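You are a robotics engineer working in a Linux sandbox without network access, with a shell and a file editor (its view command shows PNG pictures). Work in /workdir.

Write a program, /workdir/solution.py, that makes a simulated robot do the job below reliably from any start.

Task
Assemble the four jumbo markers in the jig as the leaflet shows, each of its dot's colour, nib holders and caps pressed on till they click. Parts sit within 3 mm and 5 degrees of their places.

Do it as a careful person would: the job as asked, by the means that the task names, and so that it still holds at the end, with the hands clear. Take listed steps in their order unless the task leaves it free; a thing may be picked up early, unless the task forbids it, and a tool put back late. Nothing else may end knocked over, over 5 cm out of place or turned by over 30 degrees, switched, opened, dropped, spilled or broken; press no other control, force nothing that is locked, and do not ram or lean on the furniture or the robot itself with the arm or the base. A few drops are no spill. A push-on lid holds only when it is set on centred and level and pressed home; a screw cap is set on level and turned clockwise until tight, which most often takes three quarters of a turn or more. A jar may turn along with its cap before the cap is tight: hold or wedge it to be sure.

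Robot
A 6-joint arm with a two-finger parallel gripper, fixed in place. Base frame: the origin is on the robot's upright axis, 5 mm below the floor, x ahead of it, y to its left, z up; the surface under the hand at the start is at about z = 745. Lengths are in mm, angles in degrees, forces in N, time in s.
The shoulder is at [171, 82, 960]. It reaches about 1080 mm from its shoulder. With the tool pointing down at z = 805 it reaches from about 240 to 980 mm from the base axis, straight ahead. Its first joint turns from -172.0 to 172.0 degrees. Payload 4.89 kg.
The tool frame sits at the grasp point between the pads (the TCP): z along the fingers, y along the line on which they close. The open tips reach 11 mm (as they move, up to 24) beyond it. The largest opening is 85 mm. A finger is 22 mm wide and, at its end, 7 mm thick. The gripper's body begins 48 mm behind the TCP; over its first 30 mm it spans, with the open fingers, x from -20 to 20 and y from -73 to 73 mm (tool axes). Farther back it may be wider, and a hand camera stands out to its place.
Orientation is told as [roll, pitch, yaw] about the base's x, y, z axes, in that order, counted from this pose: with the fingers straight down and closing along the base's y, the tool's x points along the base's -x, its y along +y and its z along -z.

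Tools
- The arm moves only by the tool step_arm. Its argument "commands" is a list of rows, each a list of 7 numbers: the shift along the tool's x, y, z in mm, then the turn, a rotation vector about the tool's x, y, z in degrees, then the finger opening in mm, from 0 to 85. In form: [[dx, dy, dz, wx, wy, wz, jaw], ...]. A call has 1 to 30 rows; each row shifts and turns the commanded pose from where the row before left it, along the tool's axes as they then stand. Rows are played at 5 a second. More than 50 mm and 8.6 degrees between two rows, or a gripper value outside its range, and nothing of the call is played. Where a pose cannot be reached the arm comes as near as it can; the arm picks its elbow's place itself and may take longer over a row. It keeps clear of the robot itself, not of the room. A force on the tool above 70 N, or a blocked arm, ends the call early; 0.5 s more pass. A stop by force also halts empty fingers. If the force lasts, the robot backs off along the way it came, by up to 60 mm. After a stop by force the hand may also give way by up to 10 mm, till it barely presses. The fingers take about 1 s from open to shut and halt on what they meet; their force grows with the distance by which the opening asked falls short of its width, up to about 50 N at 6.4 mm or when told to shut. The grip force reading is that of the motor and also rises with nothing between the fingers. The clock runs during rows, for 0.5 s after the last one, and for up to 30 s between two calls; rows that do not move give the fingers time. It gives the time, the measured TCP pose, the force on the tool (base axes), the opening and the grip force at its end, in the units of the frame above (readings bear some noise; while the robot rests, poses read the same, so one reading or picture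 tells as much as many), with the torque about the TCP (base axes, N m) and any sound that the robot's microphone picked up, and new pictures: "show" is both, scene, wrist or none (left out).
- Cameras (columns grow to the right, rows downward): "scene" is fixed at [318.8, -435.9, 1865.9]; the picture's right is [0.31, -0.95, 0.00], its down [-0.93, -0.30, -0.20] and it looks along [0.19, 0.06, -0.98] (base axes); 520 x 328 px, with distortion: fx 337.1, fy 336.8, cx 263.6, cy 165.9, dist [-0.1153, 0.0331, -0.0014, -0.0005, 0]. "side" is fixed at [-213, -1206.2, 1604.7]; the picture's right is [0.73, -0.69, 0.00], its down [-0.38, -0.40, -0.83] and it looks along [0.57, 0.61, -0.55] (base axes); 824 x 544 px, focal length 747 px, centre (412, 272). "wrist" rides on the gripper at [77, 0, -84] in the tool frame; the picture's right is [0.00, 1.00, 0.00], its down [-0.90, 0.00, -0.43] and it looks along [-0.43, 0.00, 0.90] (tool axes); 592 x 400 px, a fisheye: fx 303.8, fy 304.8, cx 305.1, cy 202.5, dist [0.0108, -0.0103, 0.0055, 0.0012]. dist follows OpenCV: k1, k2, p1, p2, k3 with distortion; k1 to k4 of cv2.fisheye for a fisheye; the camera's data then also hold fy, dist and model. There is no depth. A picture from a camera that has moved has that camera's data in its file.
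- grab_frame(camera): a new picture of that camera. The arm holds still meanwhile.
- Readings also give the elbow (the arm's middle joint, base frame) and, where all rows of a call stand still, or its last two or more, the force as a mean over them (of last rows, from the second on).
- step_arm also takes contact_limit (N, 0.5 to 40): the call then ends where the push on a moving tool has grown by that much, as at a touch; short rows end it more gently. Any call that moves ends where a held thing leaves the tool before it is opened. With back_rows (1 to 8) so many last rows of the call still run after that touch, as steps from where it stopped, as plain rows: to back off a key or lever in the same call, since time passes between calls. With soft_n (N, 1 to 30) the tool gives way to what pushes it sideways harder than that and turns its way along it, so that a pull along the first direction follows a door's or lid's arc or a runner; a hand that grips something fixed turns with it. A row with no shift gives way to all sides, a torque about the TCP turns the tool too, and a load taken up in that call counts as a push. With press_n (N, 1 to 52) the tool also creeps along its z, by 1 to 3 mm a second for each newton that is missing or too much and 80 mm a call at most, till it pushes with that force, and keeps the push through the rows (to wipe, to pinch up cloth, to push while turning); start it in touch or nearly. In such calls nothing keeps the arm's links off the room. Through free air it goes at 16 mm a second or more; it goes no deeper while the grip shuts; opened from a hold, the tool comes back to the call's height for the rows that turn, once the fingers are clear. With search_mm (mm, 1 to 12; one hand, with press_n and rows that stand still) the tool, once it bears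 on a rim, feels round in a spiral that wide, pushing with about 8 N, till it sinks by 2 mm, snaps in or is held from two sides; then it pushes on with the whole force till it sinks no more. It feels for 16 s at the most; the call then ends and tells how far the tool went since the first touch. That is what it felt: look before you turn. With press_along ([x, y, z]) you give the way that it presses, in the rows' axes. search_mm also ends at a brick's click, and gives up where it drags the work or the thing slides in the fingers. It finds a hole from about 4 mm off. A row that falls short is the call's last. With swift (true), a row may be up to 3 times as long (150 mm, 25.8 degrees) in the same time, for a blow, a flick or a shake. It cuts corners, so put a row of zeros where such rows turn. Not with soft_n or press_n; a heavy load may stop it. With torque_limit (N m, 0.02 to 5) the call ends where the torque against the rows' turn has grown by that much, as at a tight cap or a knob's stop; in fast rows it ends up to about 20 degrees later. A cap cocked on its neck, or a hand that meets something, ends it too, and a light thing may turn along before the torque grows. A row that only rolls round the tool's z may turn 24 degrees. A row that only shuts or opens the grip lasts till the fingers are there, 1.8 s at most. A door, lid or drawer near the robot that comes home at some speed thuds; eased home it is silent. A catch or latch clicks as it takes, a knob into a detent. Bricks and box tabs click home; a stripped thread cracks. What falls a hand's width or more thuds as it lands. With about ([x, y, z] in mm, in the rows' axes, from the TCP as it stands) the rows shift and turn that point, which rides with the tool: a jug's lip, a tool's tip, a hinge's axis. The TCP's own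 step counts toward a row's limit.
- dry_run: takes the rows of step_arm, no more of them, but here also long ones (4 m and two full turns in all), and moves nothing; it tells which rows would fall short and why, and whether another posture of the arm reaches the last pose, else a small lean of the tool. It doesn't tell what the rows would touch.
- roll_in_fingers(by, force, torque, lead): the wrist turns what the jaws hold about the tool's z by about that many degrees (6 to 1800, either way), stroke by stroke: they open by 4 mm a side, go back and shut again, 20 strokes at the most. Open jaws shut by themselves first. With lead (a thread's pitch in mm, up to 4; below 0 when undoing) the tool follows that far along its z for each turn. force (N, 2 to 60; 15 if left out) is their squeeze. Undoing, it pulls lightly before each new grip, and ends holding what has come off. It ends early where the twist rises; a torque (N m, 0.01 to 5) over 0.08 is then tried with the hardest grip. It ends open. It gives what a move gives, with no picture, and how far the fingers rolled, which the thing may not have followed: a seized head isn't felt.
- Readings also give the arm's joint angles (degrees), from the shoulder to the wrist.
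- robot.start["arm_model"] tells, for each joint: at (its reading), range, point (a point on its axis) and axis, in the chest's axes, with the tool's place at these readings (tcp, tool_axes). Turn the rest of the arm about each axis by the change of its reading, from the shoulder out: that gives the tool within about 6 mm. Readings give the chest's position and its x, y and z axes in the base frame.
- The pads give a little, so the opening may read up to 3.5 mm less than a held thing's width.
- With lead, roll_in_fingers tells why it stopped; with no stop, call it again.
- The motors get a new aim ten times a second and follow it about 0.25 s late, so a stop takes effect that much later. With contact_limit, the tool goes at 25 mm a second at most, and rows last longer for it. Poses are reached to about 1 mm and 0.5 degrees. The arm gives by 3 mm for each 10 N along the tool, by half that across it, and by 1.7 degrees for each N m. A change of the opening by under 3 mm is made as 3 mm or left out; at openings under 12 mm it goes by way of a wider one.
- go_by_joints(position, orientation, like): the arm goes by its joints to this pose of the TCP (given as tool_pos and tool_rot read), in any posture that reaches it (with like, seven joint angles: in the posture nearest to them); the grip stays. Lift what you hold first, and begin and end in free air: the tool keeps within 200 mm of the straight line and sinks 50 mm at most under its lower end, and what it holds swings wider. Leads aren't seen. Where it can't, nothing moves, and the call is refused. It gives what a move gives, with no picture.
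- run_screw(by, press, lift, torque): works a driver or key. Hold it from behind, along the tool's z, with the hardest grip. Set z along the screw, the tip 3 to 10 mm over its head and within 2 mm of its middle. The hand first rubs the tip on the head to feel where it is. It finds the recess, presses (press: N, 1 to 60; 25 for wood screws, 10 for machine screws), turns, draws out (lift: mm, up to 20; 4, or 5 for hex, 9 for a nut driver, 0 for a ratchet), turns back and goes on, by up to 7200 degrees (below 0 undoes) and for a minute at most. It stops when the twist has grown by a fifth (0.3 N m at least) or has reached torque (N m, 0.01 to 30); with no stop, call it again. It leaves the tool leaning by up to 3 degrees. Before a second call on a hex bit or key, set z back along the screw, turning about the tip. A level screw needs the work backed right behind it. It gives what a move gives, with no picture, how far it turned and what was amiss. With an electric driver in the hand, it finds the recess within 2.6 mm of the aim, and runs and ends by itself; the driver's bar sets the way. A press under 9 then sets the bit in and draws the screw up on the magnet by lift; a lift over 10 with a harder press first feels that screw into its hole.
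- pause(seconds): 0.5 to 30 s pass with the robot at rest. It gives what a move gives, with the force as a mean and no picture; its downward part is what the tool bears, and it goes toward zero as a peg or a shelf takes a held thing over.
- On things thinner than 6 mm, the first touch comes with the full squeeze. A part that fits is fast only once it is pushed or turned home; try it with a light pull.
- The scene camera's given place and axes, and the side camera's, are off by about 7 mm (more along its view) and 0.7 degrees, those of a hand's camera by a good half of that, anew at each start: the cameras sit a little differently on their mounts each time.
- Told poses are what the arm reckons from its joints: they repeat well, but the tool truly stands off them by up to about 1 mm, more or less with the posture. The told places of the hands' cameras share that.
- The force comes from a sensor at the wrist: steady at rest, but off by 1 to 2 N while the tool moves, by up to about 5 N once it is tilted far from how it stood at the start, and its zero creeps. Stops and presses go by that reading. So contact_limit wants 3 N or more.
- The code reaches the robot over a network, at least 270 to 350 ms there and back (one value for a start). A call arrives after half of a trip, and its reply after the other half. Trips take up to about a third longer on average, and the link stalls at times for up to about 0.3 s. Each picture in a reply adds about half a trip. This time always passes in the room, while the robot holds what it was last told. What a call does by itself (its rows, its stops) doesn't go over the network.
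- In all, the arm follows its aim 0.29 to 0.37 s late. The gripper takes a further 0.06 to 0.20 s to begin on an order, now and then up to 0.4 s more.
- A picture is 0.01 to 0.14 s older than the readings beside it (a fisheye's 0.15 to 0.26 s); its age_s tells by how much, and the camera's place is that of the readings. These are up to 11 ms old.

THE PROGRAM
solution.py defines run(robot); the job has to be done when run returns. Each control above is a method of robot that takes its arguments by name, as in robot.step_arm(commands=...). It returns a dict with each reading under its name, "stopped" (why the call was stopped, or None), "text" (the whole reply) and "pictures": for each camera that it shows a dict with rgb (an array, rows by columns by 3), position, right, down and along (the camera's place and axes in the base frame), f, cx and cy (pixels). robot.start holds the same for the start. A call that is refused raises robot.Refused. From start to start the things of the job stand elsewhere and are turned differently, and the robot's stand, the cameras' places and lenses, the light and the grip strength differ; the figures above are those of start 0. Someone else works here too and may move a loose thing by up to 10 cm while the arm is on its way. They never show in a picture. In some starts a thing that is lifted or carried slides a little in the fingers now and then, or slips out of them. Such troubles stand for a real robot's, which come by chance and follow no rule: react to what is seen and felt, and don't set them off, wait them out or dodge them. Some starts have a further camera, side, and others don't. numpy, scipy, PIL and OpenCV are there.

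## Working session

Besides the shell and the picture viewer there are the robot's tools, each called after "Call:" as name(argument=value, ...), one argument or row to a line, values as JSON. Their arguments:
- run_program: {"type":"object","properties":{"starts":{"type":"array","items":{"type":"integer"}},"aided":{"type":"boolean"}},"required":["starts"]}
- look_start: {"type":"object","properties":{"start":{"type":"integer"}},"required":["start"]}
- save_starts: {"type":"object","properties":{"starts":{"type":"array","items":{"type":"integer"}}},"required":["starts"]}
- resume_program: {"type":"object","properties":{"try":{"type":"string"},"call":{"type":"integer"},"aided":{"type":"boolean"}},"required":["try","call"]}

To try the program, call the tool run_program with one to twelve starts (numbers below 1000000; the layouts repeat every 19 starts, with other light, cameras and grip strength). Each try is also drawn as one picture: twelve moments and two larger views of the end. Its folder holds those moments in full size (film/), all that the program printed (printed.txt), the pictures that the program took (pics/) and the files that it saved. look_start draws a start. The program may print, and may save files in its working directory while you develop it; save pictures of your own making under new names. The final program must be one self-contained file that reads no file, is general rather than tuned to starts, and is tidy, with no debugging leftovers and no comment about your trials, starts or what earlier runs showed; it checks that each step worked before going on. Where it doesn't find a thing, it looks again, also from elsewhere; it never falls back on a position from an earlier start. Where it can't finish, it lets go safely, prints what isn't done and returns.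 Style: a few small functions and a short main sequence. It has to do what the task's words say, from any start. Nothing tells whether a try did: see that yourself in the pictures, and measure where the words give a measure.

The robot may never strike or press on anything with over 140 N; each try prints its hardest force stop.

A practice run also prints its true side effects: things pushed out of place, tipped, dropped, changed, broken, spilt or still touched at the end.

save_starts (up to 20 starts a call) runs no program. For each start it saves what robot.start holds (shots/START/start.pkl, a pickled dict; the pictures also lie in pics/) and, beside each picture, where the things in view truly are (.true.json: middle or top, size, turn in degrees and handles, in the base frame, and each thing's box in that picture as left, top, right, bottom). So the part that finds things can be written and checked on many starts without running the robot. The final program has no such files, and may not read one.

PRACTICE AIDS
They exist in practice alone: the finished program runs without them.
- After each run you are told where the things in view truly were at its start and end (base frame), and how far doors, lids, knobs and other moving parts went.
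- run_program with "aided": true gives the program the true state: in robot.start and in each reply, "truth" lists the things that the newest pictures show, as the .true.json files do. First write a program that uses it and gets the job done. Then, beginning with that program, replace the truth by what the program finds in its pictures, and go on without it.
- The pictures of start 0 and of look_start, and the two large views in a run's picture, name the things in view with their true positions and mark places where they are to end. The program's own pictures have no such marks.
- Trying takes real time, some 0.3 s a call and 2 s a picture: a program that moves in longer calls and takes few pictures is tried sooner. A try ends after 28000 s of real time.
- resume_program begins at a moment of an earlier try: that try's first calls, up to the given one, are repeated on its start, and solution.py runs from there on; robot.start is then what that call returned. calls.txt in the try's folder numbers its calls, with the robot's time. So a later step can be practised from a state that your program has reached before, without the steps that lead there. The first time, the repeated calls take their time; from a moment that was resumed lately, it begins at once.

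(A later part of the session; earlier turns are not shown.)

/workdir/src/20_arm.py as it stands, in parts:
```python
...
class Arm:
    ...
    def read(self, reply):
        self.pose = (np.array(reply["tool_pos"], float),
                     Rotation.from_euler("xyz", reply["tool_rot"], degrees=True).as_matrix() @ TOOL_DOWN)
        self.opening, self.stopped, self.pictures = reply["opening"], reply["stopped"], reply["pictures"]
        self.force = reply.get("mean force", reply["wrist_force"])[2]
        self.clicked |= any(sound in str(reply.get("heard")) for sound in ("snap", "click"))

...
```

```bash
cd /workdir && ./build.sh && awk 'length>120' solution.py | wc -l && python3 -c "import ast;ast.parse(open('solution.py').read())" && cat src/10_head.py src/20_arm.py src/30_view.py src/40_jig.py
```

```text
0
"""Assembles four jumbo markers in the jig: barrels, ink cores, nib holders, caps.

Lengths are in mm and angles in degrees, in the robot's base frame unless said otherwise.
"""
import contextlib
import copy
import functools
import itertools
from dataclasses import astuple, dataclass, replace

import cv2
import numpy as np
from scipy.optimize import least_squares
from scipy.spatial.transform import Rotation

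COLOURS = ("black", "blue", "red", "green")
UP = np.array([0.0, 0.0, 1.0])
TOOL_DOWN = np.diag([-1.0, 1.0, -1.0])
ROUGH_TABLE_Z = 742.0

# The kit's measures at scale 1; the scale of the kit at hand comes from the pitch of the jig's dots.
PITCH, DOT_RADIUS, DOT_TO_HOLE, JIG_HEIGHT = 52.0, 6.3, 24.0, 37.0
PLATE_LENGTH, JIG_EDGES, RACK_EDGES, RACK_HEIGHT, RACK_FLOOR = 219.0, (-11.0, 48.0), (-18.0, 72.0), 22.0, 5.0
LEAFLET_WIDTH, LEAFLET_HEIGHT, LEAFLET_LEAN = 410.0, 290.0, 25.0
TABLE_FRONT, WALL_DISTANCE = 330.0, 440.0      # from the jig's dots
WHOLE_TABLE = (400, 660)                        # ahead of and beside the jig
LEAST_MATCH = 0.3


class Trouble(Exception):
    """A step did not work out."""


# ---------------------------------------------------------------- geometry

def unit(v):
    return v / np.linalg.norm(v, axis=-1, keepdims=True)


def turn(vector):
    """The rotation matrix of a rotation vector."""
    return Rotation.from_rotvec(vector, degrees=True).as_matrix()


def turn_of(matrix):
    """The rotation vector of a rotation matrix."""
    return Rotation.from_matrix(matrix).as_rotvec(degrees=True)


def heading(yaw):
    angle = np.radians(yaw)
    return np.stack([np.cos(angle), np.sin(angle), 0 * angle], -1)


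def yaw_of(v):
    return np.degrees(np.arctan2(v[..., 1], v[..., 0]))


def wrap(angle):
    return (angle + 180.0) % 360.0 - 180.0


def dot(a, b):
    return (a * b).sum(-1)


def angle_between(a, b):
    return np.degrees(np.arccos(np.clip(dot(a, b), -1.0, 1.0)))


def blend(a, b, angle):
    """The unit vector `a` turned by `angle` toward the unit vector `b`, which is at right angles to it."""
    angle = np.radians(angle)[..., None]
    return np.cos(angle) * a + np.sin(angle) * b


def pointing(yaw, pitch=0.0, roll=0.0):
    """The tool's axes when it points down, faces `yaw`, and is pitched forward and rolled from there."""
    return turn(yaw * UP) @ turn([0, -pitch, 0]) @ turn([roll, 0, 0]) @ TOOL_DOWN


def across(axis):
    """Two unit vectors at right angles to `axis`; the first is level."""
    first = np.cross(UP, axis)
    first = unit(first) if first @ first > 1e-8 else heading(0)
    return first, np.cross(axis, first)


# ---------------------------------------------------------------- the arm

SHOULDER = np.array([60.0, 0.0, 960.0])
UPPER_ARM, FOREARM, WRIST_OFFSET, WRIST_LINK, HAND_LENGTH = 425.0, 392.0, 134.0, 100.0, 242.0
JOINT_LIMITS = np.array([[-150, -25, 14, -50, 23, -169], [160, 110, 150, 255, 144, 169]])
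MAST = ((25, 40, 50), (-107, -113, -125))       # by the second joint: where the first meets the stand's mast
EASY_REACH = 1030.0                             # on the table, from the base's axis
PAD_HALF_WIDTH, PAD_LENGTH, WRIST_RADIUS = 11.0, 37.0, 62.0


def tip_at(opening):
    """How far the fingertips reach beyond the TCP."""
    return float(np.interp(opening, [25, 40, 50, 70, 85], [24, 22.7, 21, 16.5, 11]))


def joints_of(p, R):
    """The six joint angles at tool poses, with the elbow up."""
    x, z = R[..., 0], R[..., 2]
    wrist = p - HAND_LENGTH * z - SHOULDER
    span = np.maximum(np.hypot(wrist[..., 0], wrist[..., 1]), WRIST_OFFSET)
    base = yaw_of(wrist) - np.degrees(np.arcsin(WRIST_OFFSET / span))
    out, left = heading(base), heading(base + 90)
    link = unit(np.cross(z, left) + 1e-9)
    reach, rise = dot(wrist - WRIST_LINK * link, out), wrist[..., 2] - WRIST_LINK * link[..., 2]
    bend = np.arccos(np.clip((reach ** 2 + rise ** 2 - UPPER_ARM ** 2 - FOREARM ** 2)
                             / (2 * UPPER_ARM * FOREARM), -1, 1))
    lift = np.arctan2(reach, rise) - np.arctan2(FOREARM * np.sin(bend), UPPER_ARM + FOREARM * np.cos(bend))
    pitch = lift + bend + np.arctan2(link[..., 2], dot(link, out))
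    roll = np.arctan2(dot(np.cross(x, link), z), -dot(link, x))
    return np.stack([base, *np.degrees([lift, bend, pitch]), angle_between(z, left), np.degrees(roll)], -1)


def arm_at(joints):
    """For joint angles: the tool's place and axes, and points along the wrist."""
    base, lift, bend, pitch, swing, roll = joints.T
    out, left = heading(base), heading(base + 90)
    inner = SHOULDER + UPPER_ARM * blend(UP, out, lift) + FOREARM * blend(UP, out, lift + bend) + WRIST_OFFSET * left
    link = blend(out, UP, pitch - lift - bend)
    z = blend(left, np.cross(left, link), swing)
    x = blend(-link, np.cross(link, z), roll)
    wrist = inner + WRIST_LINK * link
    points = np.stack([wrist, wrist + 20 * link, inner + 25 * left, inner - 60 * left, inner - 140 * left], -2)
    return wrist + HAND_LENGTH * z, np.stack([x, np.cross(z, x), z], -1), points


def reachable(p, R, spare=2.0):
    """Which tool poses the arm takes with `spare` degrees left at every joint."""
    joints = joints_of(p, R)
    inner = arm_at(joints)[2][..., 2, :] - SHOULDER
    return (((joints > JOINT_LIMITS[0] + spare) & (joints < JOINT_LIMITS[1] - spare)).all(-1)
            & (joints[..., 0] > np.interp(joints[..., 1], *MAST) + spare / 2)
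            & (R[..., 2, 2] < -0.27 - spare / 60)
            & (np.hypot(inner[..., 0], inner[..., 1]) > 220 + 5 * spare)
            & (np.hypot(p[..., 0], p[..., 1]) > 290 + 5 * spare))


def poses_between(start, end, step=45.0):
    """Poses from `start` (left out) to `end`, a row apart: by the joints, or straight if the tool hardly turns."""
    (p0, R0), (p1, R1) = start, end
    turning = turn_of(R1 @ R0.T)

    def poses(count):
        t = np.linspace(0, 1, count + 1)[:, None]
        if np.linalg.norm(turning) < 6:
            return p0 + t * (p1 - p0), turn(t * turning) @ R0
        return arm_at((1 - t) * joints_of(*start) + t * joints_of(*end))[:2]

    p, R = poses(20)
    longest = max(np.linalg.norm(np.diff(p, axis=0), axis=1).max() / step,
                  np.linalg.norm(turn_of(R[1:] @ R[:-1].transpose(0, 2, 1)), axis=1).max() / 8.2)
    p, R = poses(int(20 * longest) + 1)
    return p[1:], R[1:]


class Arm:
    """Moves the tool through poses of the base frame and keeps the last readings."""

    def __init__(self, robot):
        self.robot, self.jaw, self.clicked, self.idle_force = robot, 85.0, False, 0.0
        self.read(robot.start)
        self.aim = self.pose

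    def read(self, reply):
        self.pose = (np.array(reply["tool_pos"], float),
                     Rotation.from_euler("xyz", reply["tool_rot"], degrees=True).as_matrix() @ TOOL_DOWN)
        self.opening, self.stopped, self.pictures = reply["opening"], reply["stopped"], reply["pictures"]
        self.force = reply.get("mean force", reply["wrist_force"])[2]
        self.clicked |= any(sound in str(reply.get("heard")) for sound in ("snap", "click"))

    @property
    def height(self):
        return self.pose[0][2]

    @property
    def holding(self):
        return self.jaw == 0 and self.opening > 5

    def play(self, rows, aim, **options):
        """One call; `aim` is the pose that its rows lead to. Tells whether the tool got there."""
        try:
            self.read(self.robot.step_arm(commands=np.asarray(rows, float).tolist(), **options))
        except self.robot.Refused as refusal:
            raise Trouble(f"a move was refused ({refusal})") from refusal
        astray = np.linalg.norm(self.pose[0] - aim[0]) > 6 or np.linalg.norm(turn_of(self.pose[1] @ aim[1].T)) > 3
        self.aim = self.pose if self.stopped or astray else aim
        return not self.stopped and not astray

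    def move(self, *waypoints, step=45.0, **options):
        """Goes through the waypoints, with a short rest at each; tells whether the last one was reached."""
        path = []
        for start, end in zip((self.aim,) + waypoints, waypoints):
            path += [start] * bool(path) + list(zip(*poses_between(start, end, step)))
        for first in range(0, len(path), 30):
            part = path[first:first + 30]
            rows = [[*(R0.T @ (p1 - p0)), *turn_of(R0.T @ R1), self.jaw]
                    for (p0, R0), (p1, R1) in zip([self.aim] + part, part)]
            if not self.play(rows, part[-1], **options):
                return False
        return True

    def shift(self, by, **options):
        return self.move((self.aim[0] + by, self.aim[1]), **options)

    def wait(self, rows=1, **options):
        self.play([[0, 0, 0, 0, 0, 0, self.jaw]] * rows, self.aim, **options)

    def settle(self, rows=1, **options):
        """Stands still, and counts further moves from where the tool has come to rest."""
        self.wait(rows, **options)
        self.aim = self.pose

    def grip(self, opening):
        self.jaw = float(np.clip(opening, 0, 85))
        self.wait()

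    def tare(self):
        """Notes what the force sensor reads while the tool touches nothing."""
        self.wait(3)
        self.idle_force = self.force

    def press(self, force, stir=0.0):
        """Pushes straight down, and meanwhile goes once round a circle of radius `stir`."""
        R, circle = self.aim[1], stir * heading(np.linspace(0, 360, 11 if stir else 5))
        steps = np.diff(circle, axis=0, prepend=np.zeros((1, 3)), append=np.zeros((2, 3))) @ R
        self.play([[*step, 0, 0, 0, self.jaw] for step in steps], self.aim,
                  press_n=float(np.clip(force + self.idle_force, 1, 52)), press_along=(-UP @ R).tolist())
        self.aim = self.pose

    def ease(self):
        """Takes the push off, if there is one."""
        if self.force > self.idle_force + 5:
            self.press(2)


# ---------------------------------------------------------------- pictures

CAMERA = np.array([77.0, 0.0, -84.0])
CAMERA_AXIS = np.array([-0.43, 0.0, 0.90])


class View:
    """A picture of the wrist camera, with a map for each colour."""

    def __init__(self, picture, pose, opening, mount=np.zeros(6)):
        self.picture, self.tool, self.opening = picture, pose, opening
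        self.focal = np.array([picture["f"], picture["fy"]])
        self.middle = np.array([picture["cx"], picture["cy"]])
        self.remount(mount)
        self.find_colours()

    def remount(self, mount):
        """Places the camera by its told pose and `mount`, a shift and a turn in its own axes."""
        left, _, right = np.linalg.svd(np.array([self.picture[k] for k in ("right", "down", "along")]).T)
        self.eye = self.picture["position"] + left @ right @ mount[:3]
        self.axes = left @ right @ turn(mount[3:])

    def bend(self, angle):
        k, a2 = self.picture["dist"], angle * angle
        return 1 + a2 * (k[0] + a2 * (k[1] + a2 * (k[2] + a2 * k[3])))

    def pixels(self, points):
        q = (points - self.eye) @ self.axes
        off = np.maximum(np.hypot(q[..., 0], q[..., 1]), 1e-9)
        angle = np.arctan2(off, q[..., 2])
        return q[..., :2] * (angle * self.bend(angle) / off)[..., None] * self.focal + self.middle

    def rays(self, pixels):
        m = (pixels - self.middle) / self.focal
        angle = off = np.maximum(np.linalg.norm(m, axis=-1, keepdims=True), 1e-9)
        for _ in range(3):
            angle = off / self.bend(angle)
        return np.concatenate([m * np.sin(angle) / off, np.cos(angle)], -1) @ self.axes.T

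    def on_level(self, pixels, z):
        rays = self.rays(pixels)
        return self.eye + rays * (z - self.eye[2]) / np.minimum(rays[..., 2:], -1e-3)

    def find_colours(self):
        """Maps how strong each colour and white are (about 1 on a part), whatever the light and its cast."""
        rgb = cv2.GaussianBlur(self.picture["rgb"].astype(np.float32), (0, 0), 0.6)
        grey = np.median(rgb[20:240:4, 100:-100:4].reshape(-1, 3), 0)
        rgb = rgb / np.maximum(grey, 1).astype(np.float32)
        maps = {}
        for k, (colour, purity) in enumerate((("red", 0.32), ("green", 0.21), ("blue", 0.32))):
            lead = rgb[..., k] - np.maximum(rgb[..., k - 1], rgb[..., k - 2])
            maps[colour] = lead / (purity * rgb[..., k] + 0.06)
        plain = 1 - np.clip(2 * np.max(list(maps.values()), 0) - 0.4, 0, 1)
        self.light = rgb.mean(-1)
        around = cv2.medianBlur((100 * self.light[::4, ::4]).clip(70, 255).astype(np.uint8), 31)
        around = cv2.resize(around, self.light.shape[::-1]) / np.float32(100)
        maps["black"] = plain * -np.log(rgb.max(-1) / around + 0.08) / 0.8
        maps["white"] = np.log(rgb.min(-1) / around + 0.08) / 0.5 + 0.3
        self.maps = {name: values.clip(0, 1.5) for name, values in maps.items()}
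        self.maps["light"] = self.light

    def sample(self, name, points):
        """That map's values where the points (m x n x 3) show."""
        pixels = self.pixels(points).astype(np.float32)
        return cv2.remap(self.maps[name], pixels, None, cv2.INTER_LINEAR, borderMode=cv2.BORDER_REPLICATE)

    def shows(self, points):
        """Which points are in the picture and not behind the hand."""
        pixels = self.pixels(points)
        shown = ((pixels > 2) & (pixels < np.array(self.light.shape[::-1]) - 3)).all(-1)
        shown &= np.linalg.norm(pixels - self.middle, axis=-1) < 1.07 * self.focal[0]
        eye, ray = (self.eye - self.tool[0]) @ self.tool[1], (points - self.eye) @ self.tool[1]
        for x in (PAD_HALF_WIDTH + 2, -PAD_HALF_WIDTH):
            share = (x - eye[0]) / np.minimum(ray[..., 0], -1e-6)
            y, z = eye[1] + share * ray[..., 1], eye[2] + share * ray[..., 2]
            shown &= (share > 1) | (z > tip_at(self.opening) + 3) | ((np.abs(y) < self.opening / 2 - 3) & (z > -28))
        return shown

    def blobs(self, colour, least=12):
        """The pixels (n x 2) of each patch of that colour."""
        count, labels, stats, _ = cv2.connectedComponentsWithStats((self.maps[colour] > 0.5).astype(np.uint8))
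        for label in range(1, count):
            x, y, width, height, area = stats[label]
            if least <= area < 20000:
                yield np.argwhere(labels[y:y + height, x:x + width] == label)[:, ::-1] + [float(x), float(y)]


# ---------------------------------------------------------------- the jig and the camera's true mount

@dataclass
class Jig:
    middle: np.ndarray      # of the row of dots
    yaw: float              # from the dots toward the holes
    scale: float
    order: tuple            # the dots' colours from right to left

    @property
    def axes(self):
        return turn(self.yaw * UP)

    @property
    def table(self):
        return self.middle[2] - JIG_HEIGHT * self.scale

    def dot(self, colour):
        return self.middle + heading(self.yaw + 90) * (self.order.index(colour) - 1.5) * PITCH * self.scale

    def hole(self, colour):
        return self.dot(colour) + heading(self.yaw) * DOT_TO_HOLE * self.scale


def round_spots(view, colour, z):
    """Pixel and place of each patch that could be a dot of that colour lying at height z."""
    spots = []
    for pixels in view.blobs(colour, least=6):
        points = view.on_level(pixels, z)
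        small, large = 2 * np.sqrt(np.linalg.eigvalsh(np.cov(points[:, :2].T)).clip(0))
        inside = pixels.min() > 0 and np.all(pixels.max(0) < np.array(view.light.shape[::-1]) - 1)
        if inside and 0.45 * DOT_RADIUS < small and large < min(1.4 * DOT_RADIUS, 1.25 * small + 0.5):
            spots.append((pixels.mean(0), points.mean(0)))
    return spots


def spot_jig(view):
    """The jig, if the picture shows four dots of the four colours evenly spaced in a row."""
    spots = [[place for _, place in round_spots(view, colour, ROUGH_TABLE_Z + JIG_HEIGHT)] for colour in COLOURS]
    best, least = None, 2.5
    for places in map(np.array, itertools.product(*spots)):
        middle = places.mean(0)
        if np.abs(places - middle).max() > 2 * PITCH:
            continue
        along = np.linalg.svd(places - middle)[2][0]
        along *= np.sign(np.cross(middle, along)[2])
        ranks = np.argsort((places - middle) @ along)
        steps = np.arange(4) - 1.5
        pitch = steps @ (places[ranks] @ along) / (steps @ steps)
        error = np.abs(places[ranks] - middle - pitch * steps[:, None] * along).max()
        if error < least and 0.85 < pitch / PITCH < 1.2:
            best, least = Jig(middle, yaw_of(along) - 90, pitch / PITCH, tuple(COLOURS[k] for k in ranks)), error
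    return best


def fit_mount(views, jig):
    """The camera's mount and the jig that explain the dots in all pictures best."""
    def jig_of(x):
        return replace(jig, middle=x[6:9], yaw=x[9], scale=x[10] / PITCH)

    def misfit(x):
        for view in views:
            view.remount(x[:6])
        guess = jig_of(x)
        return np.concatenate([view.pixels(guess.dot(colour)) - pixel for view, colour, pixel in seen]
                              + [x[:3] / 20, x[3:6] / 2])

    x = np.r_[np.zeros(6), jig.middle, jig.yaw, jig.scale * PITCH]
    for reach in (20.0, 6.0, 3.0):
        guess = jig_of(x)
        seen = [(view, colour, pixel) for view in views for colour in COLOURS
                for pixel, place in round_spots(view, colour, guess.middle[2])
                if np.linalg.norm(place - guess.dot(colour)) < reach]
        if len(seen) < 2 * len(views):
            raise Trouble("the jig's dots were seen too seldom")
        x = least_squares(misfit, x, loss="soft_l1" if reach > 10 else "cauchy", f_scale=0.4).x
    if np.median(np.abs(misfit(x))) > 0.6:
        raise Trouble("the pictures of the jig disagree")
    return x[:6], jig_of(x)
```

```bash
cd /workdir && cat src/80_work.py
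```

```text
# ---------------------------------------------------------------- looking

def travel(arm, scene, goal, opening=None, load=np.zeros((0, 4))):
    """Goes to the goal by a free way, and sets the fingers to `opening` once they are in the open."""
    spheres = np.r_[hand_spheres(arm.opening), hand_spheres(arm.opening if opening is None else opening), load]
    way = find_way(scene, arm.aim, goal, spheres)
    if opening not in (None, arm.jaw) and lowest(arm.aim, spheres) < scene.table + 40 and len(way) > 1:
        arm.move(way.pop(0))
    arm.jaw = arm.jaw if opening is None else opening
    if not arm.move(*way):
        raise Trouble(f"a move was cut short ({arm.stopped})")


class Eyes:
    """Takes the wrist camera round and keeps the scene up to date."""

    def __init__(self, arm):
        self.arm, self.mount, self.scene = arm, np.zeros(6), None

    def picture(self):
        self.arm.settle(show="wrist")
        return View(self.arm.pictures["wrist"], self.arm.pose, self.arm.opening, self.mount)

    def look(self, target, toward, distance, part=None):
        """A list with the picture of the target, or an empty one if the camera can't get there."""
        pose = viewpoint(self.scene, target, toward, distance, part)
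        if pose is None:
            return []
        travel(self.arm, self.scene, pose, 85)
        return [self.picture()]

    def find_jig(self):
        for reach, bearing in itertools.product((560, 680), (-20, 20, -60, 60)):
            self.arm.move((reach * heading(bearing) + UP * (ROUGH_TABLE_Z + 300), pointing(bearing, 15)))
            if jig := spot_jig(self.picture()):
                return jig
        raise Trouble("the jig wasn't found")

    def calibrate(self, jig):
        """Looks at the jig's dots from all sides to learn the camera's mount; gives the pictures."""
        views = []
        for yaw, pitch, roll, distance in ((0, 0, 0, 300), (90, 0, 0, 260), (0, 0, 25, 270), (0, 25, 0, 300),
                                           (0, 0, -25, 270), (-90, 0, 0, 260), (0, -20, 0, 260), (0, 0, 0, 230)):
            R = pointing(jig.yaw + yaw, pitch, roll)
            p = jig.middle - R @ (CAMERA + distance * SIGHT)
            if reachable(p, R) and self.arm.move((p, R)):
                views.append(self.picture())
        self.mount, jig = fit_mount(views, jig)
        self.scene = Scene(jig)
        return views

    def survey(self, aside=0.0):
        """Pictures of the whole table, from high up."""
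        jig, views = self.scene.jig, []
        for ahead, left in ((-80, 0), (-80, 260), (-80, 520), (200, 480), (200, 240),
                            (200, 0), (200, -240), (200, -480), (-80, -520), (-80, -260)):
            target = jig.middle + jig.axes @ [ahead, left + aside, -JIG_HEIGHT]
            views += self.look(target, UP - heading(yaw_of(target)) * (0.6 if ahead > 0 else 0.15), 420)
        return views

    def explore(self):
        """Finds the jig, the leaflet, the parts and the rack."""
        views = self.calibrate(self.find_jig())
        scene, jig = self.scene, self.scene.jig
        wall = scene.tall
        scene.tall = wall + scene.layer(100) + leaflet_blocks(jig, jig.middle + 200 * heading(jig.yaw), jig.yaw, 500)
        self.arm.shift(120 * UP)
        views += self.survey()
        scene.tall = wall + find_leaflet(views, jig)
        scene.detect(views, jig.middle, WHOLE_TABLE)
        if scene.missing():
            scene.loose.clear()
            scene.detect(views + self.survey(aside=120), jig.middle, WHOLE_TABLE)
        scene.add_rack()

    def search(self, name):
        """Looks for a part that isn't where it was: first round its last place, then everywhere."""
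        scene = self.scene
        if name in scene.last_seen:
            middle = np.r_[scene.last_seen.pop(name)[:2], scene.table]
            views = [view for turned in (0, 110, -110)
                     for view in self.look(middle, UP - 0.55 * heading(yaw_of(middle) + turned), 380)]
            scene.update(views, middle, (220, 220))
        for aside in (0, 120):
            if name not in scene.loose:
                scene.update(self.survey(aside), scene.jig.middle, WHOLE_TABLE)

    def close_views(self, part, of_ends):
        """Two pictures of the part, of its ends or of its sides."""
        if part.upright:
            ways = -0.75 * heading(yaw_of(part.foot) + np.array([50, -50]))
        elif of_ends:
            ways = (1 + part.kind.length / 120) * heading(yaw_of(part.axis) + np.array([0, 180]))
        else:
            ways = 0.7 * heading(yaw_of(part.axis) + np.array([90, -90]))
        return [view for way in ways for view in self.look(part.heart, UP + way, 220, part)]

    def inspect(self, name):
        """The loose part as close pictures show it, and those pictures."""
        scene = self.scene
        for _ in range(4):
            for lost in sorted({name, *scene.last_seen}):
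                if lost not in scene.loose and lost not in scene.built:
                    self.search(lost)
            if name not in scene.loose:
                break
            expected = scene.loose[name]
            views = self.close_views(expected, of_ends=expected.kind.name == "cap")
            part = scene.confirm(expected, views)
            scene.refresh(views, within=330)
            if part and np.linalg.norm(part.heart - expected.heart) < 12 and abs(part.axis @ expected.axis) > 0.85:
                if part.kind.name == "cap":
                    part = scene.right_way_round(part, views)
                elif part.kind.name == "barrel" and not part.upright:
                    part = scene.right_way_round(part, self.close_views(part, of_ends=True))
                scene.loose[name] = part
                return part, views
        raise Trouble(f"the {name} can't be found")

    def sees(self, seated):
        """Whether the part shows on its marker."""
        for turned in (10, -35):
            toward = UP - 1.3 * heading(self.scene.jig.yaw + turned)
            views = self.look(seated.at(seated.kind.body[1]), toward, 220)
            if views and fit_part(seated, views, seated.foot[2] - 2, (1.5, 3, 0, 0)).match > LEAST_MATCH:
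                return True
        return False


# ---------------------------------------------------------------- handling

# Where a part is tried in turn when it bears on the rim of its hole: in the middle, then in rings round it.
RINGS = ((0, 1), (1.8, 6), (3.4, 12), (5.2, 16))
OFFSETS = np.array([radius * heading(360 * k / count) for radius, count in RINGS for k in range(count)])

# The forces with which a part is pressed in turn, each only if the part stands no higher than this over its seat.
PRESSES = ((12, 30), (20, 14), (28, 6), (36, 5), (44, 4), (52, 4))


class Hand:
    """Takes, lays down and fits the parts."""

    def __init__(self, arm, eyes):
        self.arm, self.eyes, self.scene = arm, eyes, eyes.scene
        self.held = None        # the part as it was taken, and the stance
        self.doubted = {}       # places of parts that have had a second look there

    def carry(self, goal):
        part, stance = self.held
        travel(self.arm, self.scene, goal, load=stance.grasp.spheres(part.kind))
        self.check_grip()

    def check_grip(self):
        part, stance = self.held
        if abs(self.arm.opening - stance.grasp.width) > 4:
            raise Trouble(f"the {part.name} slipped")

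    def take(self, part, stance, views):
        """Has a last look at the part from just above, grips it and lifts it."""
        arm, scene = self.arm, self.scene
        p, R = stance.pose(part)
        rise = block_of(part).top + 14 - lowest((p, R), hand_spheres(stance.opening))
        travel(arm, scene, (p + rise * UP, R), stance.opening)
        view = self.eyes.picture()
        now = scene.refit(part, [view])
        if now and now.match > 0.4 * part.match and np.linalg.norm(now.heart - part.heart) < 4:
            part = scene.refit(part, views + [view])
        elif now and np.linalg.norm(part.heart - self.doubted.get(part.name, 0)) > 4:
            self.doubted[part.name] = part.heart
            raise Trouble(f"the {part.name} may have been moved")
        p, R = stance.pose(part)
        arm.move((np.r_[p[:2], arm.height], R))
        if not arm.move((p, R), contact_limit=8) and arm.height > p[2] + 2:
            raise Trouble(f"the fingers met something on their way to the {part.name}")
        arm.grip(0)
        if abs(arm.opening - stance.grasp.width) > 3.5:
            arm.grip(stance.opening)
            raise Trouble(f"the fingers didn't close on the {part.name}")
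        self.held = part, stance
        scene.forget(part)
        arm.shift(UP * (part.sunk + 15), step=10)

    def release(self, opening, part):
        """Opens the fingers and draws them up over the part."""
        arm, self.held = self.arm, None
        arm.grip(opening)
        arm.shift(UP * max(block_of(part).top + 20 - lowest(arm.aim, hand_spheres(opening)), 10), step=20)

    def lay(self, laid, stance):
        p, R = stance.pose(laid)
        self.carry((p + (laid.sunk + 15) * UP, R))
        self.arm.move((p - UP, R), contact_limit=5)
        self.release(stance.opening, laid)
        self.scene.loose[laid.name] = laid

    def roll(self, part, pose, stroke):
        """Rolls the part a little way under the closed fingertips."""
        arm = self.arm
        travel(arm, self.scene, (pose[0] + 20 * UP, pose[1]), 0)
        arm.settle()
        touched = not arm.move((pose[0] - 9 * UP, pose[1]), step=3, contact_limit=4)
        if touched and arm.height < pose[0][2] + 3.5:
            arm.press(5)
            arm.shift(stroke, step=3, press_n=5, press_along=(-UP @ pose[1]).tolist())
            self.scene.loose[part.name] = replace(part, foot=part.foot + stroke * [0.5, 0.5, 0])
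        arm.settle()
        arm.shift(30 * UP, step=10)

    def bring_within_reach(self, name, foresee=False):
        """Moves the part into the open until one grasp can take and seat it; gives part, plan and pictures."""
        for _ in range(6):
            part, views = self.eyes.inspect(name)
            for way in part.both_ways() if part.kind.name == "ink core" and not part.sunk else [part]:
                if plan := direct_plan(self.scene.foreseen(way) if foresee else self.scene, way):
                    return way, plan, views
            if staging := staging_plan(self.scene, part):
                pick, leave, laid = staging
                self.take(part, pick, views)
                self.lay(laid, leave)
            elif rolling := rolling_plan(self.scene, part):
                self.roll(part, *rolling)
            else:
                break
        raise Trouble(f"the {name} lies where it can't be gripped")

    def feel_in(self, p, R, offsets, *presses):
        """Lowers the held part gently to the pose, trying one offset after another while it bears on a rim."""
        arm = self.arm
        for goal in p + offsets:
            free = arm.move((np.r_[goal[:2], arm.aim[0][2]], R), (goal - 3 * UP, R), step=1.2, contact_limit=4)
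            for force, stir in presses:
                if not free and arm.height > p[2] - 1:
                    arm.press(force, stir)
            self.check_grip()
            if free or arm.height < p[2]:
                return True
            arm.shift(UP * (4 + force / 4), step=4)
        return False

    def sink_in(self, seated, p, R):
        """Lowers a barrel or an ink core into its hole, as far as the fingers can follow.

        It is stirred on the rim only lightly, or it would pivot in the fingers.
        """
        arm = self.arm
        if not self.feel_in(p + (seated.sunk - 5) * UP, R, OFFSETS, (3, 2.5), (7, 0)):
            raise Trouble(f"the {seated.name} doesn't go in")
        depth = p[2] + max(seated.foot[2] + seated.sunk + 2 - lowest((p, R), hand_spheres(arm.opening)), 0)
        for _ in range(3):
            if arm.height > depth + 3:
                arm.shift(UP * (depth - arm.aim[0][2]), contact_limit=6)

    def set_on(self, seated, p, R):
        """Lowers a nib holder or a cap onto its marker, ready to be pressed home."""
        if seated.kind.name == "cap" and not self.feel_in(p + 20 * UP, R, OFFSETS[:7], (4, 0)):
            self.scene.felt[seated.name] = -self.held[0].axis
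            raise Trouble(f"the {seated.name} is upside down")
        if not (self.feel_in(p + 7 * UP, R, OFFSETS[:19], (15, 0)) or self.feel_in(p + 13 * UP, R, OFFSETS, (9, 0))):
            raise Trouble(f"the {seated.name} doesn't go on")
        if seated.kind.name == "nib holder":
            self.arm.press(12)
        self.arm.ease()

    def square_up(self, seated):
        """Sets a cocked nib holder or cap straight by gripping it from two sides in turn, aslant to the row."""
        arm, opening = self.arm, 70
        p = seated.at(seated.kind.body[1] - 9 + tip_at(0))
        for turned in (45, -45):
            R = pointing(self.scene.jig.yaw + turned)
            travel(arm, self.scene, (p + 55 * UP, R), opening)
            arm.tare()
            if arm.move((p, R), contact_limit=6):
                arm.grip(0)
                arm.press(15)
                arm.ease()
            self.release(opening, seated)

    def push_home(self, seated):
        """Presses on the part from above with the fingertips; tells whether it is there, and home."""
        arm, kind = self.arm, seated.kind
        astride = kind.name == "nib holder"       # the fingertips stand beside its neck, to spare the nib
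        opening, shoulder = (2 * kind.white[0][2] + 1.5, kind.body[1]) if astride else (0, kind.length)
        p = seated.at(shoulder + tip_at(opening))
        for turned in (0, 90, 45, -45):
            R = pointing(self.scene.jig.yaw + turned)
            travel(arm, self.scene, (p + UP * (kind.length - shoulder + 22), R), opening)
            arm.tare()
            arm.clicked = False
            if touched := not arm.move((p - 5 * UP, R), contact_limit=5):
                for force, proud in PRESSES if kind.clicks else PRESSES[:1]:
                    if not arm.clicked and arm.height < p[2] + proud:
                        arm.press(force)
                if kind.clicks and not arm.clicked and arm.height < p[2] + 3:
                    arm.shift(-3 * UP, step=1)
                arm.ease()
            proud = arm.height - p[2]
            home = arm.clicked or abs(proud) < 2.5 and (turned != 0 or not kind.clicks)
            self.release(40, seated)
            if home or not touched:
                return home
            if kind.clicks and proud > 3:
                self.square_up(seated)
        return False

    def place(self, seated):
        """Takes the part from the table and puts it on its marker."""
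        arm, scene = self.arm, self.scene
        part, (pick, place), views = self.bring_within_reach(seated.name)
        self.take(part, pick, views)
        p, R = place.pose(seated)
        under = [block_of(other).top for other in scene.built.values() if other.colour == seated.colour]
        self.carry((p + UP * (max([scene.jig.middle[2], *under]) + 12 - seated.foot[2]), R))
        arm.tare()
        arm.clicked = False
        (self.set_on if seated.kind.clicks else self.sink_in)(seated, p, R)
        self.release(place.opening, seated)

    def fit(self, kind, colour):
        """Gets the part onto its marker, presses it home and makes sure that it is."""
        scene, seated = self.scene, self.scene.seated(kind, colour)
        self.arm.clicked = False
        if seated.name in scene.loose or not self.eyes.sees(seated):
            self.place(seated)
        scene.built[seated.name] = seated
        home = (self.arm.clicked or not kind.clicks) and self.eyes.sees(seated)
        if not home and not self.push_home(seated):
            scene.forget(scene.built.pop(seated.name))
            raise Trouble(f"the {seated.name} isn't home")

    def recover(self):
        """After trouble: puts a part that is still held back where it was, and leaves the hand in the open."""
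        arm = self.arm
        arm.settle()
        arm.shift(25 * UP, step=10)
        if self.held and not arm.holding:
            self.scene.last_seen[self.held[0].name], self.held = arm.pose[0], None
        if self.held:
            self.lay(*self.held)


# ---------------------------------------------------------------- the job

def attempt(hand, action, *arguments):
    """Tells whether the action worked; if not, says why and leaves the hand ready."""
    try:
        action(*arguments)
        return True
    except Trouble as trouble:
        print(trouble)
    for _ in range(3):
        with contextlib.suppress(Trouble):
            hand.recover()
            return False
    raise Trouble("the hand can't be freed")


def clear_awkward_parts(hand):
    """Moves nib holders and caps into the open that couldn't be taken once the markers stand in the jig."""
    scene = hand.scene
    for part in list(scene.loose.values()):
        ways = part.both_ways() if part.kind.name == "cap" else [part]
        if part.kind.clicks and not all(direct_plan(scene.foreseen(part), way) for way in ways):
            attempt(hand, hand.bring_within_reach, part.name, True)


def do_step(hand, kind, colours):
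    """Fits the parts of one kind, the easiest first; gives the colours for which that worked.

    After repeated trouble with a part, all parts of its colour are looked for afresh.
    """
    scene, failures = hand.scene, dict.fromkeys(colours, 0)

    def difficulty(colour):
        part = scene.loose.get(f"{colour} {kind.name}")
        plan = part and direct_plan(scene, part)
        return failures[colour], plan[0].cost if plan else 100

    done = []
    while todo := [colour for colour in colours if colour not in done and failures[colour] < 7]:
        colour = min(todo, key=difficulty)
        if attempt(hand, hand.fit, kind, colour):
            done.append(colour)
            continue
        failures[colour] += 1
        if failures[colour] in (3, 5):
            scene.forget_all(colour)
    return done


def assemble(eyes):
    """Does the leaflet's steps in their order, and has a last look at each marker."""
    eyes.explore()
    hand, scene, colours = Hand(eyes.arm, eyes), eyes.scene, COLOURS
    for kind in scene.kinds:
        if not kind.clicks:
            clear_awkward_parts(hand)
        colours = do_step(hand, kind, colours)
    for cap in [scene.built[f"{colour} cap"] for colour in colours]:
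        if not eyes.sees(cap):
            del scene.built[cap.name]


def withdraw(arm):
    """Sets down what is still held, lets go and lifts the hand clear of everything."""
    if arm.holding:
        arm.shift(UP * (ROUGH_TABLE_Z - arm.height), contact_limit=5)
        arm.grip(arm.opening + 14)
    arm.shift(UP * max(ROUGH_TABLE_Z + 300 - arm.height, 0))
    arm.grip(85)


def report(scene):
    names = [f"{colour} {kind.name}" for kind in KINDS for colour in COLOURS]
    undone = [name for name in names if not (scene and name in scene.built)]
    print("not fitted: " + ", ".join(undone) if undone else "all four markers are finished")


def run(robot):
    eyes = Eyes(Arm(robot))
    try:
        assemble(eyes)
    except Trouble as trouble:
        print(trouble)
    finally:
        withdraw(eyes.arm)
        report(eyes.scene)
```

```bash
cd /workdir && cat src/70_plan.py
```

```text
# ---------------------------------------------------------------- grasps and ways

SIGHT = unit(np.array([-0.27, 0.0, 0.96]))      # tool frame; the middle of what the fingers leave in view


def hand_spheres(opening):
    """Spheres (x, y, z, radius; tool frame) that cover the hand, with a little to spare."""
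    y, z = opening / 2, tip_at(opening)
    outline = ((0, 0), (7, 0), (7, 5), (13.5, 7), (13.5, 15), (13.5, 25), (13.5, 37), (0, 12), (0, 25))
    finger = [(x, y + out, z - back, 1.0) for x in np.linspace(-1, 1, 4) * PAD_HALF_WIDTH for out, back in outline]
    finger += [(x, y + 17 + t * (38 - y), z - 47 - t * (z + 25), 15) for x in (-7, 7) for t in (0, 0.5, 1)]
    finger += [(0, 22, -68, 24), (-42, 14, -102, 27)]
    middle = [(0, 0, -68, 24), (0, 0, -112, 47), (0, 0, -155, 48), (0, 0, -200, 55)]
    camera = [(83, 0, -100, 29), (55, 0, -118, 25)]
    return np.concatenate([finger, np.multiply(finger, [1, -1, 1, 1]), middle, camera])


def lowest(pose, spheres):
    return (pose[0][2] + spheres[:, :3] @ pose[1][2] - spheres[:, 3]).min()


def clearance(scene, blocks, p, R, spheres, spare=2.0):
    """For tool poses: the room between the blocks and the spheres or the wrist; -100 where the pose can't be taken."""
    wrist = arm_at(joints_of(p, R))[2]
    points = np.concatenate([p[:, None] + spheres[:, :3] @ R.transpose(0, 2, 1), wrist], 1)
    radii = np.r_[spheres[:, 3], np.full(wrist.shape[1], WRIST_RADIUS)]
    possible = reachable(p, R, spare) & ((points[..., 2] - radii).min(1) > scene.table)
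    room = np.full(len(p), -100.0)
    if possible.any():
        room[possible] = (distance_to(blocks, points[possible]) - radii).min(1)
    return room


@dataclass(eq=False)
class Grasp:
    """How a part sits in the tool frame: its foot, and three axes of which the last is its own."""
    foot: np.ndarray
    axes: np.ndarray
    width: float
    cost: float

    def poses(self, part, spins):
        """The tool poses that hold the part where it is, by the spin about its axis."""
        sides = blend(*across(part.axis), spins)
        R = np.stack([sides, np.cross(part.axis, sides), part.axis + 0 * sides], -1) @ self.axes.T
        return part.foot - R @ self.foot, R

    def half_turned(self):
        return replace(self, foot=turn([0, 0, 180]) @ self.foot, axes=turn([0, 0, 180]) @ self.axes)

    def spheres(self, kind):
        along = np.linspace(kind.radius, kind.length - kind.radius, 5)[:, None]
        return np.c_[self.foot + along * self.axes[:, 2], np.full(5, kind.radius + 3)]


def side_grasps(kind, slants):
    """Grasps across the part, by the angle between the tool and the part's axis.

    The best have a long line of contact, and pads that don't reach beyond the part's foot.
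    """
    tip, side, places = tip_at(2 * kind.radius), np.array([0.0, 1.0, 0.0]), np.arange(-20, kind.hold[1])
    for slant, bite in itertools.product(slants, (PAD_HALF_WIDTH, kind.radius - 2.2, kind.radius - 4.5)):
        sin, cos = np.sin(np.radians(slant)), np.cos(np.radians(slant))
        axis, inward = np.array([-sin, 0, -cos]), np.array([-cos, 0, sin])
        corner = np.array([-np.copysign(PAD_HALF_WIDTH, cos), 0, tip])
        for along in np.linspace(kind.hold[0] + 2, kind.hold[1] - 4, 4):
            foot = corner - bite * inward - along * axis
            x, _, z = (foot + places[:, None] * axis).T
            padded = places[(np.abs(x) < PAD_HALF_WIDTH) & (z < tip) & (z > tip - PAD_LENGTH)]
            contact, overhang = np.sum(padded >= kind.hold[0]), np.sum(padded < -3)
            if contact >= 9:
                cost = 0.4 * max(0, min(20, np.ptp(kind.hold) - 3) - contact) + min(PAD_HALF_WIDTH - bite, 5)
                yield Grasp(foot, np.c_[side, np.cross(axis, side), axis], 2 * kind.radius, cost + overhang)


def makeshift_grasps(kind):
    """Grasps for a part that lies close to a wall: by its neck, or from end to end."""
    x, y, z = np.eye(3)
    for start, _, radius in kind.white[-1:]:
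        foot = (tip_at(2 * radius) - 7) * z + (start + 2 + PAD_HALF_WIDTH) * x
        yield Grasp(foot, np.c_[y, -z, -x], 2 * radius, 20)
    for short, aside in ((2.5, 0), (6, 0), (7, 3), (7, -3)) if kind.length < 70 else ():
        foot = (tip_at(kind.length) - kind.radius + short) * z - kind.length / 2 * y + aside * x
        yield Grasp(foot, np.c_[x, -z, y], kind.length, 25 + short + abs(aside))


@dataclass
class Stance:
    """A tool pose at a part, and how far the fingers are open there when they don't grip."""
    grasp: Grasp
    spin: float
    opening: float
    cost: float

    def pose(self, part):
        p, R = self.grasp.poses(part, [self.spin])
        return p[0], R[0]


def best_stance(scene, blocks, grasp, part):
    """The best free pose for taking or leaving the part with that grasp, or None."""
    spins = np.arange(0.0, 360.0, 10.0)
    p, R = grasp.poses(part, spins)
    usable = (np.abs(R[:, 2, 1]) < 0.4) & reachable(p + 120 * UP, R)
    if not usable.any():
        return None
    spins, p, R = spins[usable], p[usable], R[usable]
    roll, lean = np.abs(R[:, 2, 1]), 1 + R[:, 2, 2]
    turning = np.abs(wrap(yaw_of(R[:, :, 1]) - 90 - yaw_of(part.foot)))
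    costs, best = grasp.cost + 40 * roll + 10 * lean + turning * (1 / 90 + lean / 10), None
    for gap, cost in ((7.0, 0), (3.0, 6)):
        opening = grasp.width + 2 * gap
        room = clearance(scene, blocks, p, R, np.r_[hand_spheres(opening), hand_spheres(grasp.width)[:36:9]])
        total = np.where(room > 0, costs + cost + 2 * np.maximum(5 - room, 0), np.inf)
        if total.min() < (best.cost if best else np.inf):
            best = Stance(grasp, spins[total.argmin()], opening, total.min())
    return best


def stances(scene, grasps, part):
    """The best stance at the part for each grasp that has one, the cheapest first."""
    blocks = scene.blocks(without=part)
    found = (best_stance(scene, blocks, grasp, part) for grasp in grasps)
    return sorted(filter(None, found), key=lambda stance: stance.cost)


def direct_plan(scene, part):
    """Stances for taking the part and for seating it with one and the same grasp, or None."""
    picks = {pick.grasp: pick for pick in stances(scene, side_grasps(part.kind, (0, 15, 30, 37, 45, 52, 60, 66)), part)}
    plans = [(picks[place.grasp], place) for place in stances(scene, picks, scene.seated(part.kind, part.colour))]
    return min(plans, key=lambda plan: plan[0].cost + plan[1].cost, default=None)


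def resting_places(scene, part):
    """The part as it would lie in the open, at the three best places and in several directions."""
    grid = np.stack(np.meshgrid(np.arange(-220, -60, 20), np.arange(-400, 401, 20), 0), -1).reshape(-1, 3)
    places = (scene.jig.middle + grid @ scene.jig.axes.T) * [1, 1, 0] + UP * (scene.table + part.kind.radius)
    merits = (distance_to(scene.blocks(without=part), places) - 0.05 * np.linalg.norm(places - part.heart, axis=1)
              - np.maximum(np.abs(np.hypot(places[:, 0], places[:, 1]) - 560) - 90, 0))
    for _ in range(3):
        place = places[merits.argmax()]
        merits[np.linalg.norm(places - place, axis=1) < 70] = -np.inf
        for axis in heading(yaw_of(place) + np.array([0, 45, -45, 90, -90, 135, -135, 180])):
            yield replace(part, foot=place - part.kind.heart * axis, axis=axis, sunk=0.0, leaning=False)


def laying_plan(scene, part, picks):
    """The first of the picks with a place where a direct plan can take the part later on, or None.

    Gives the pick, the stance for leaving the part, and the part as laid.
    """
    @functools.cache
    def handy(laid):
        return all(direct_plan(later, rest) for rest in laid.likely_rests(scene.table))

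    later, places = scene.foreseen(part), list(resting_places(scene, part))
    blocks = scene.blocks(without=part)
    for pick, laid in itertools.product(picks, places):
        leave = best_stance(scene, blocks, pick.grasp, laid)
        if leave and handy(laid):
            return pick, leave, laid
    return None


def staging_plan(scene, part):
    """A way to take the part from where it is hard to get at and lay it in the open, or None."""
    anywhere = replace(part.kind, hold=part.kind.body)
    grasps = [*side_grasps(anywhere, range(45, 151, 15)), *makeshift_grasps(part.kind)]
    grasps += [grasp.half_turned() for grasp in grasps]
    return laying_plan(scene, part, stances(scene, grasps, part)[:12])


def rolling_plan(scene, part):
    """A way to roll a lying part off a wall or in from the edge of reach: (tool pose touching it, stroke), or None.

    It rolls under the fingers' ends, or under their sides if they have to lean far.
    """
    if part.upright or part.leaning:
        return None
    side, blocks, spheres = across(part.axis)[0], scene.blocks(without=part), hand_spheres(0)
    line, middle = part.at(np.linspace(0, part.kind.length, 5)), part.heart - 8 * part.axis[2] * UP
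    way = max((side, -side), key=lambda way: min(distance_to(blocks, line + 25 * way).min(),
                                                 EASY_REACH - np.hypot(*(middle + 25 * way)[:2])))
    for lean, behind, facing in itertools.product((0, 32, 39, 45, 12, 24), (19, 16, 13, 10), (-1, 1)):
        R = pointing(yaw_of(facing * way), -facing * lean)
        ahead, down = -facing * R[:, 0], R[:, 2]
        normal, face, edge = (down, ahead, -ahead) if lean < 30 else (ahead, -down, ahead)
        p = middle - part.kind.radius * normal - behind * face - PAD_HALF_WIDTH * edge - tip_at(0) * down
        stroke = (behind - 2) * (way + face)
        if clearance(scene, blocks, p + np.outer([0, 0.5, 1], stroke), np.array([R] * 3), spheres).min() > 0.8:
            return (p, R), stroke
    return None


def find_way(scene, start, goal, spheres):
    """Waypoints to the goal: straight up, across as low as is free, and straight down.

    The way across stays higher than a barrel, since a part may stand where it isn't known to.
    """
    blocks = scene.blocks()

    def room(way, over=scene.kinds[0].length):
        p, R = map(np.concatenate, zip(*(poses_between(a, b, 25.0) for a, b in zip(way[:1] + way, way))))
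        return clearance(scene, blocks + scene.layer(over), p, R, spheres, spare=0).min()

    def lifted(p, R):
        lifts = np.unique((scene.table + np.array([105, 160, 220, 290]) - lowest((p, R), spheres)).clip(0))
        return [(p + lift * UP, R) for lift in lifts]

    def hub(pose):
        joints = joints_of(*pose)
        return arm_at(np.array([max(joints[0], -100), 10, 95, 105, 90, joints[5]]))[:2]

    vias = [], [hub(start)], [hub(goal)], [hub(start), hub(goal)]
    ways = [[up, *via, down] for up in lifted(*start) for down in lifted(*goal) for via in vias]
    ways.sort(key=lambda way: way[0][0][2] + way[-1][0][2] + 150 * len(way))
    way = next((way for way in ways if room(way) > 12), None) or max(ways, key=room)
    if room(way, over=25) < 2:
        raise Trouble("there is no free way")
    return [pose for pose in way if min(np.linalg.norm(pose[0] - end[0]) for end in (start, goal)) > 1] + [goal]


def viewpoint(scene, target, toward, distance, part=None):
    """The free tool pose whose camera sees the target most nearly from the direction `toward`, or None."""
    yaws, slants, spins = (values.ravel() for values in np.meshgrid(
        yaw_of(toward) + np.array([0, 15, -15, 30, -30, 50, -50, 80, -80]),
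        angle_between(unit(toward), UP) - np.array([0, 8, 16, 26, 38, 50]), np.arange(0, 360, 30)))
    ways = blend(UP, heading(yaws), slants)
    sides = blend(heading(yaws + 90), np.cross(ways, heading(yaws + 90)), spins)
    y = np.array([0.0, 1.0, 0.0])
    R = np.stack([-ways, sides, np.cross(sides, ways)], -1) @ np.array([SIGHT, y, np.cross(SIGHT, y)])
    eyes = target + distance * ways
    p = eyes - R @ CAMERA
    free = clearance(scene, scene.blocks() + scene.layer(30), p, R, hand_spheres(85)) > 18
    free &= reachable(p + 70 * UP, R)
    if part:
        free &= scene.in_sight(eyes, part)
    costs = angle_between(ways, unit(toward)) + np.abs(joints_of(p, R)[:, 5]) / 20 + 8 * np.abs(R[:, 2, 1])
    best = np.where(free, costs, np.inf).argmin()
    return (p[best], R[best]) if free.any() else None
```

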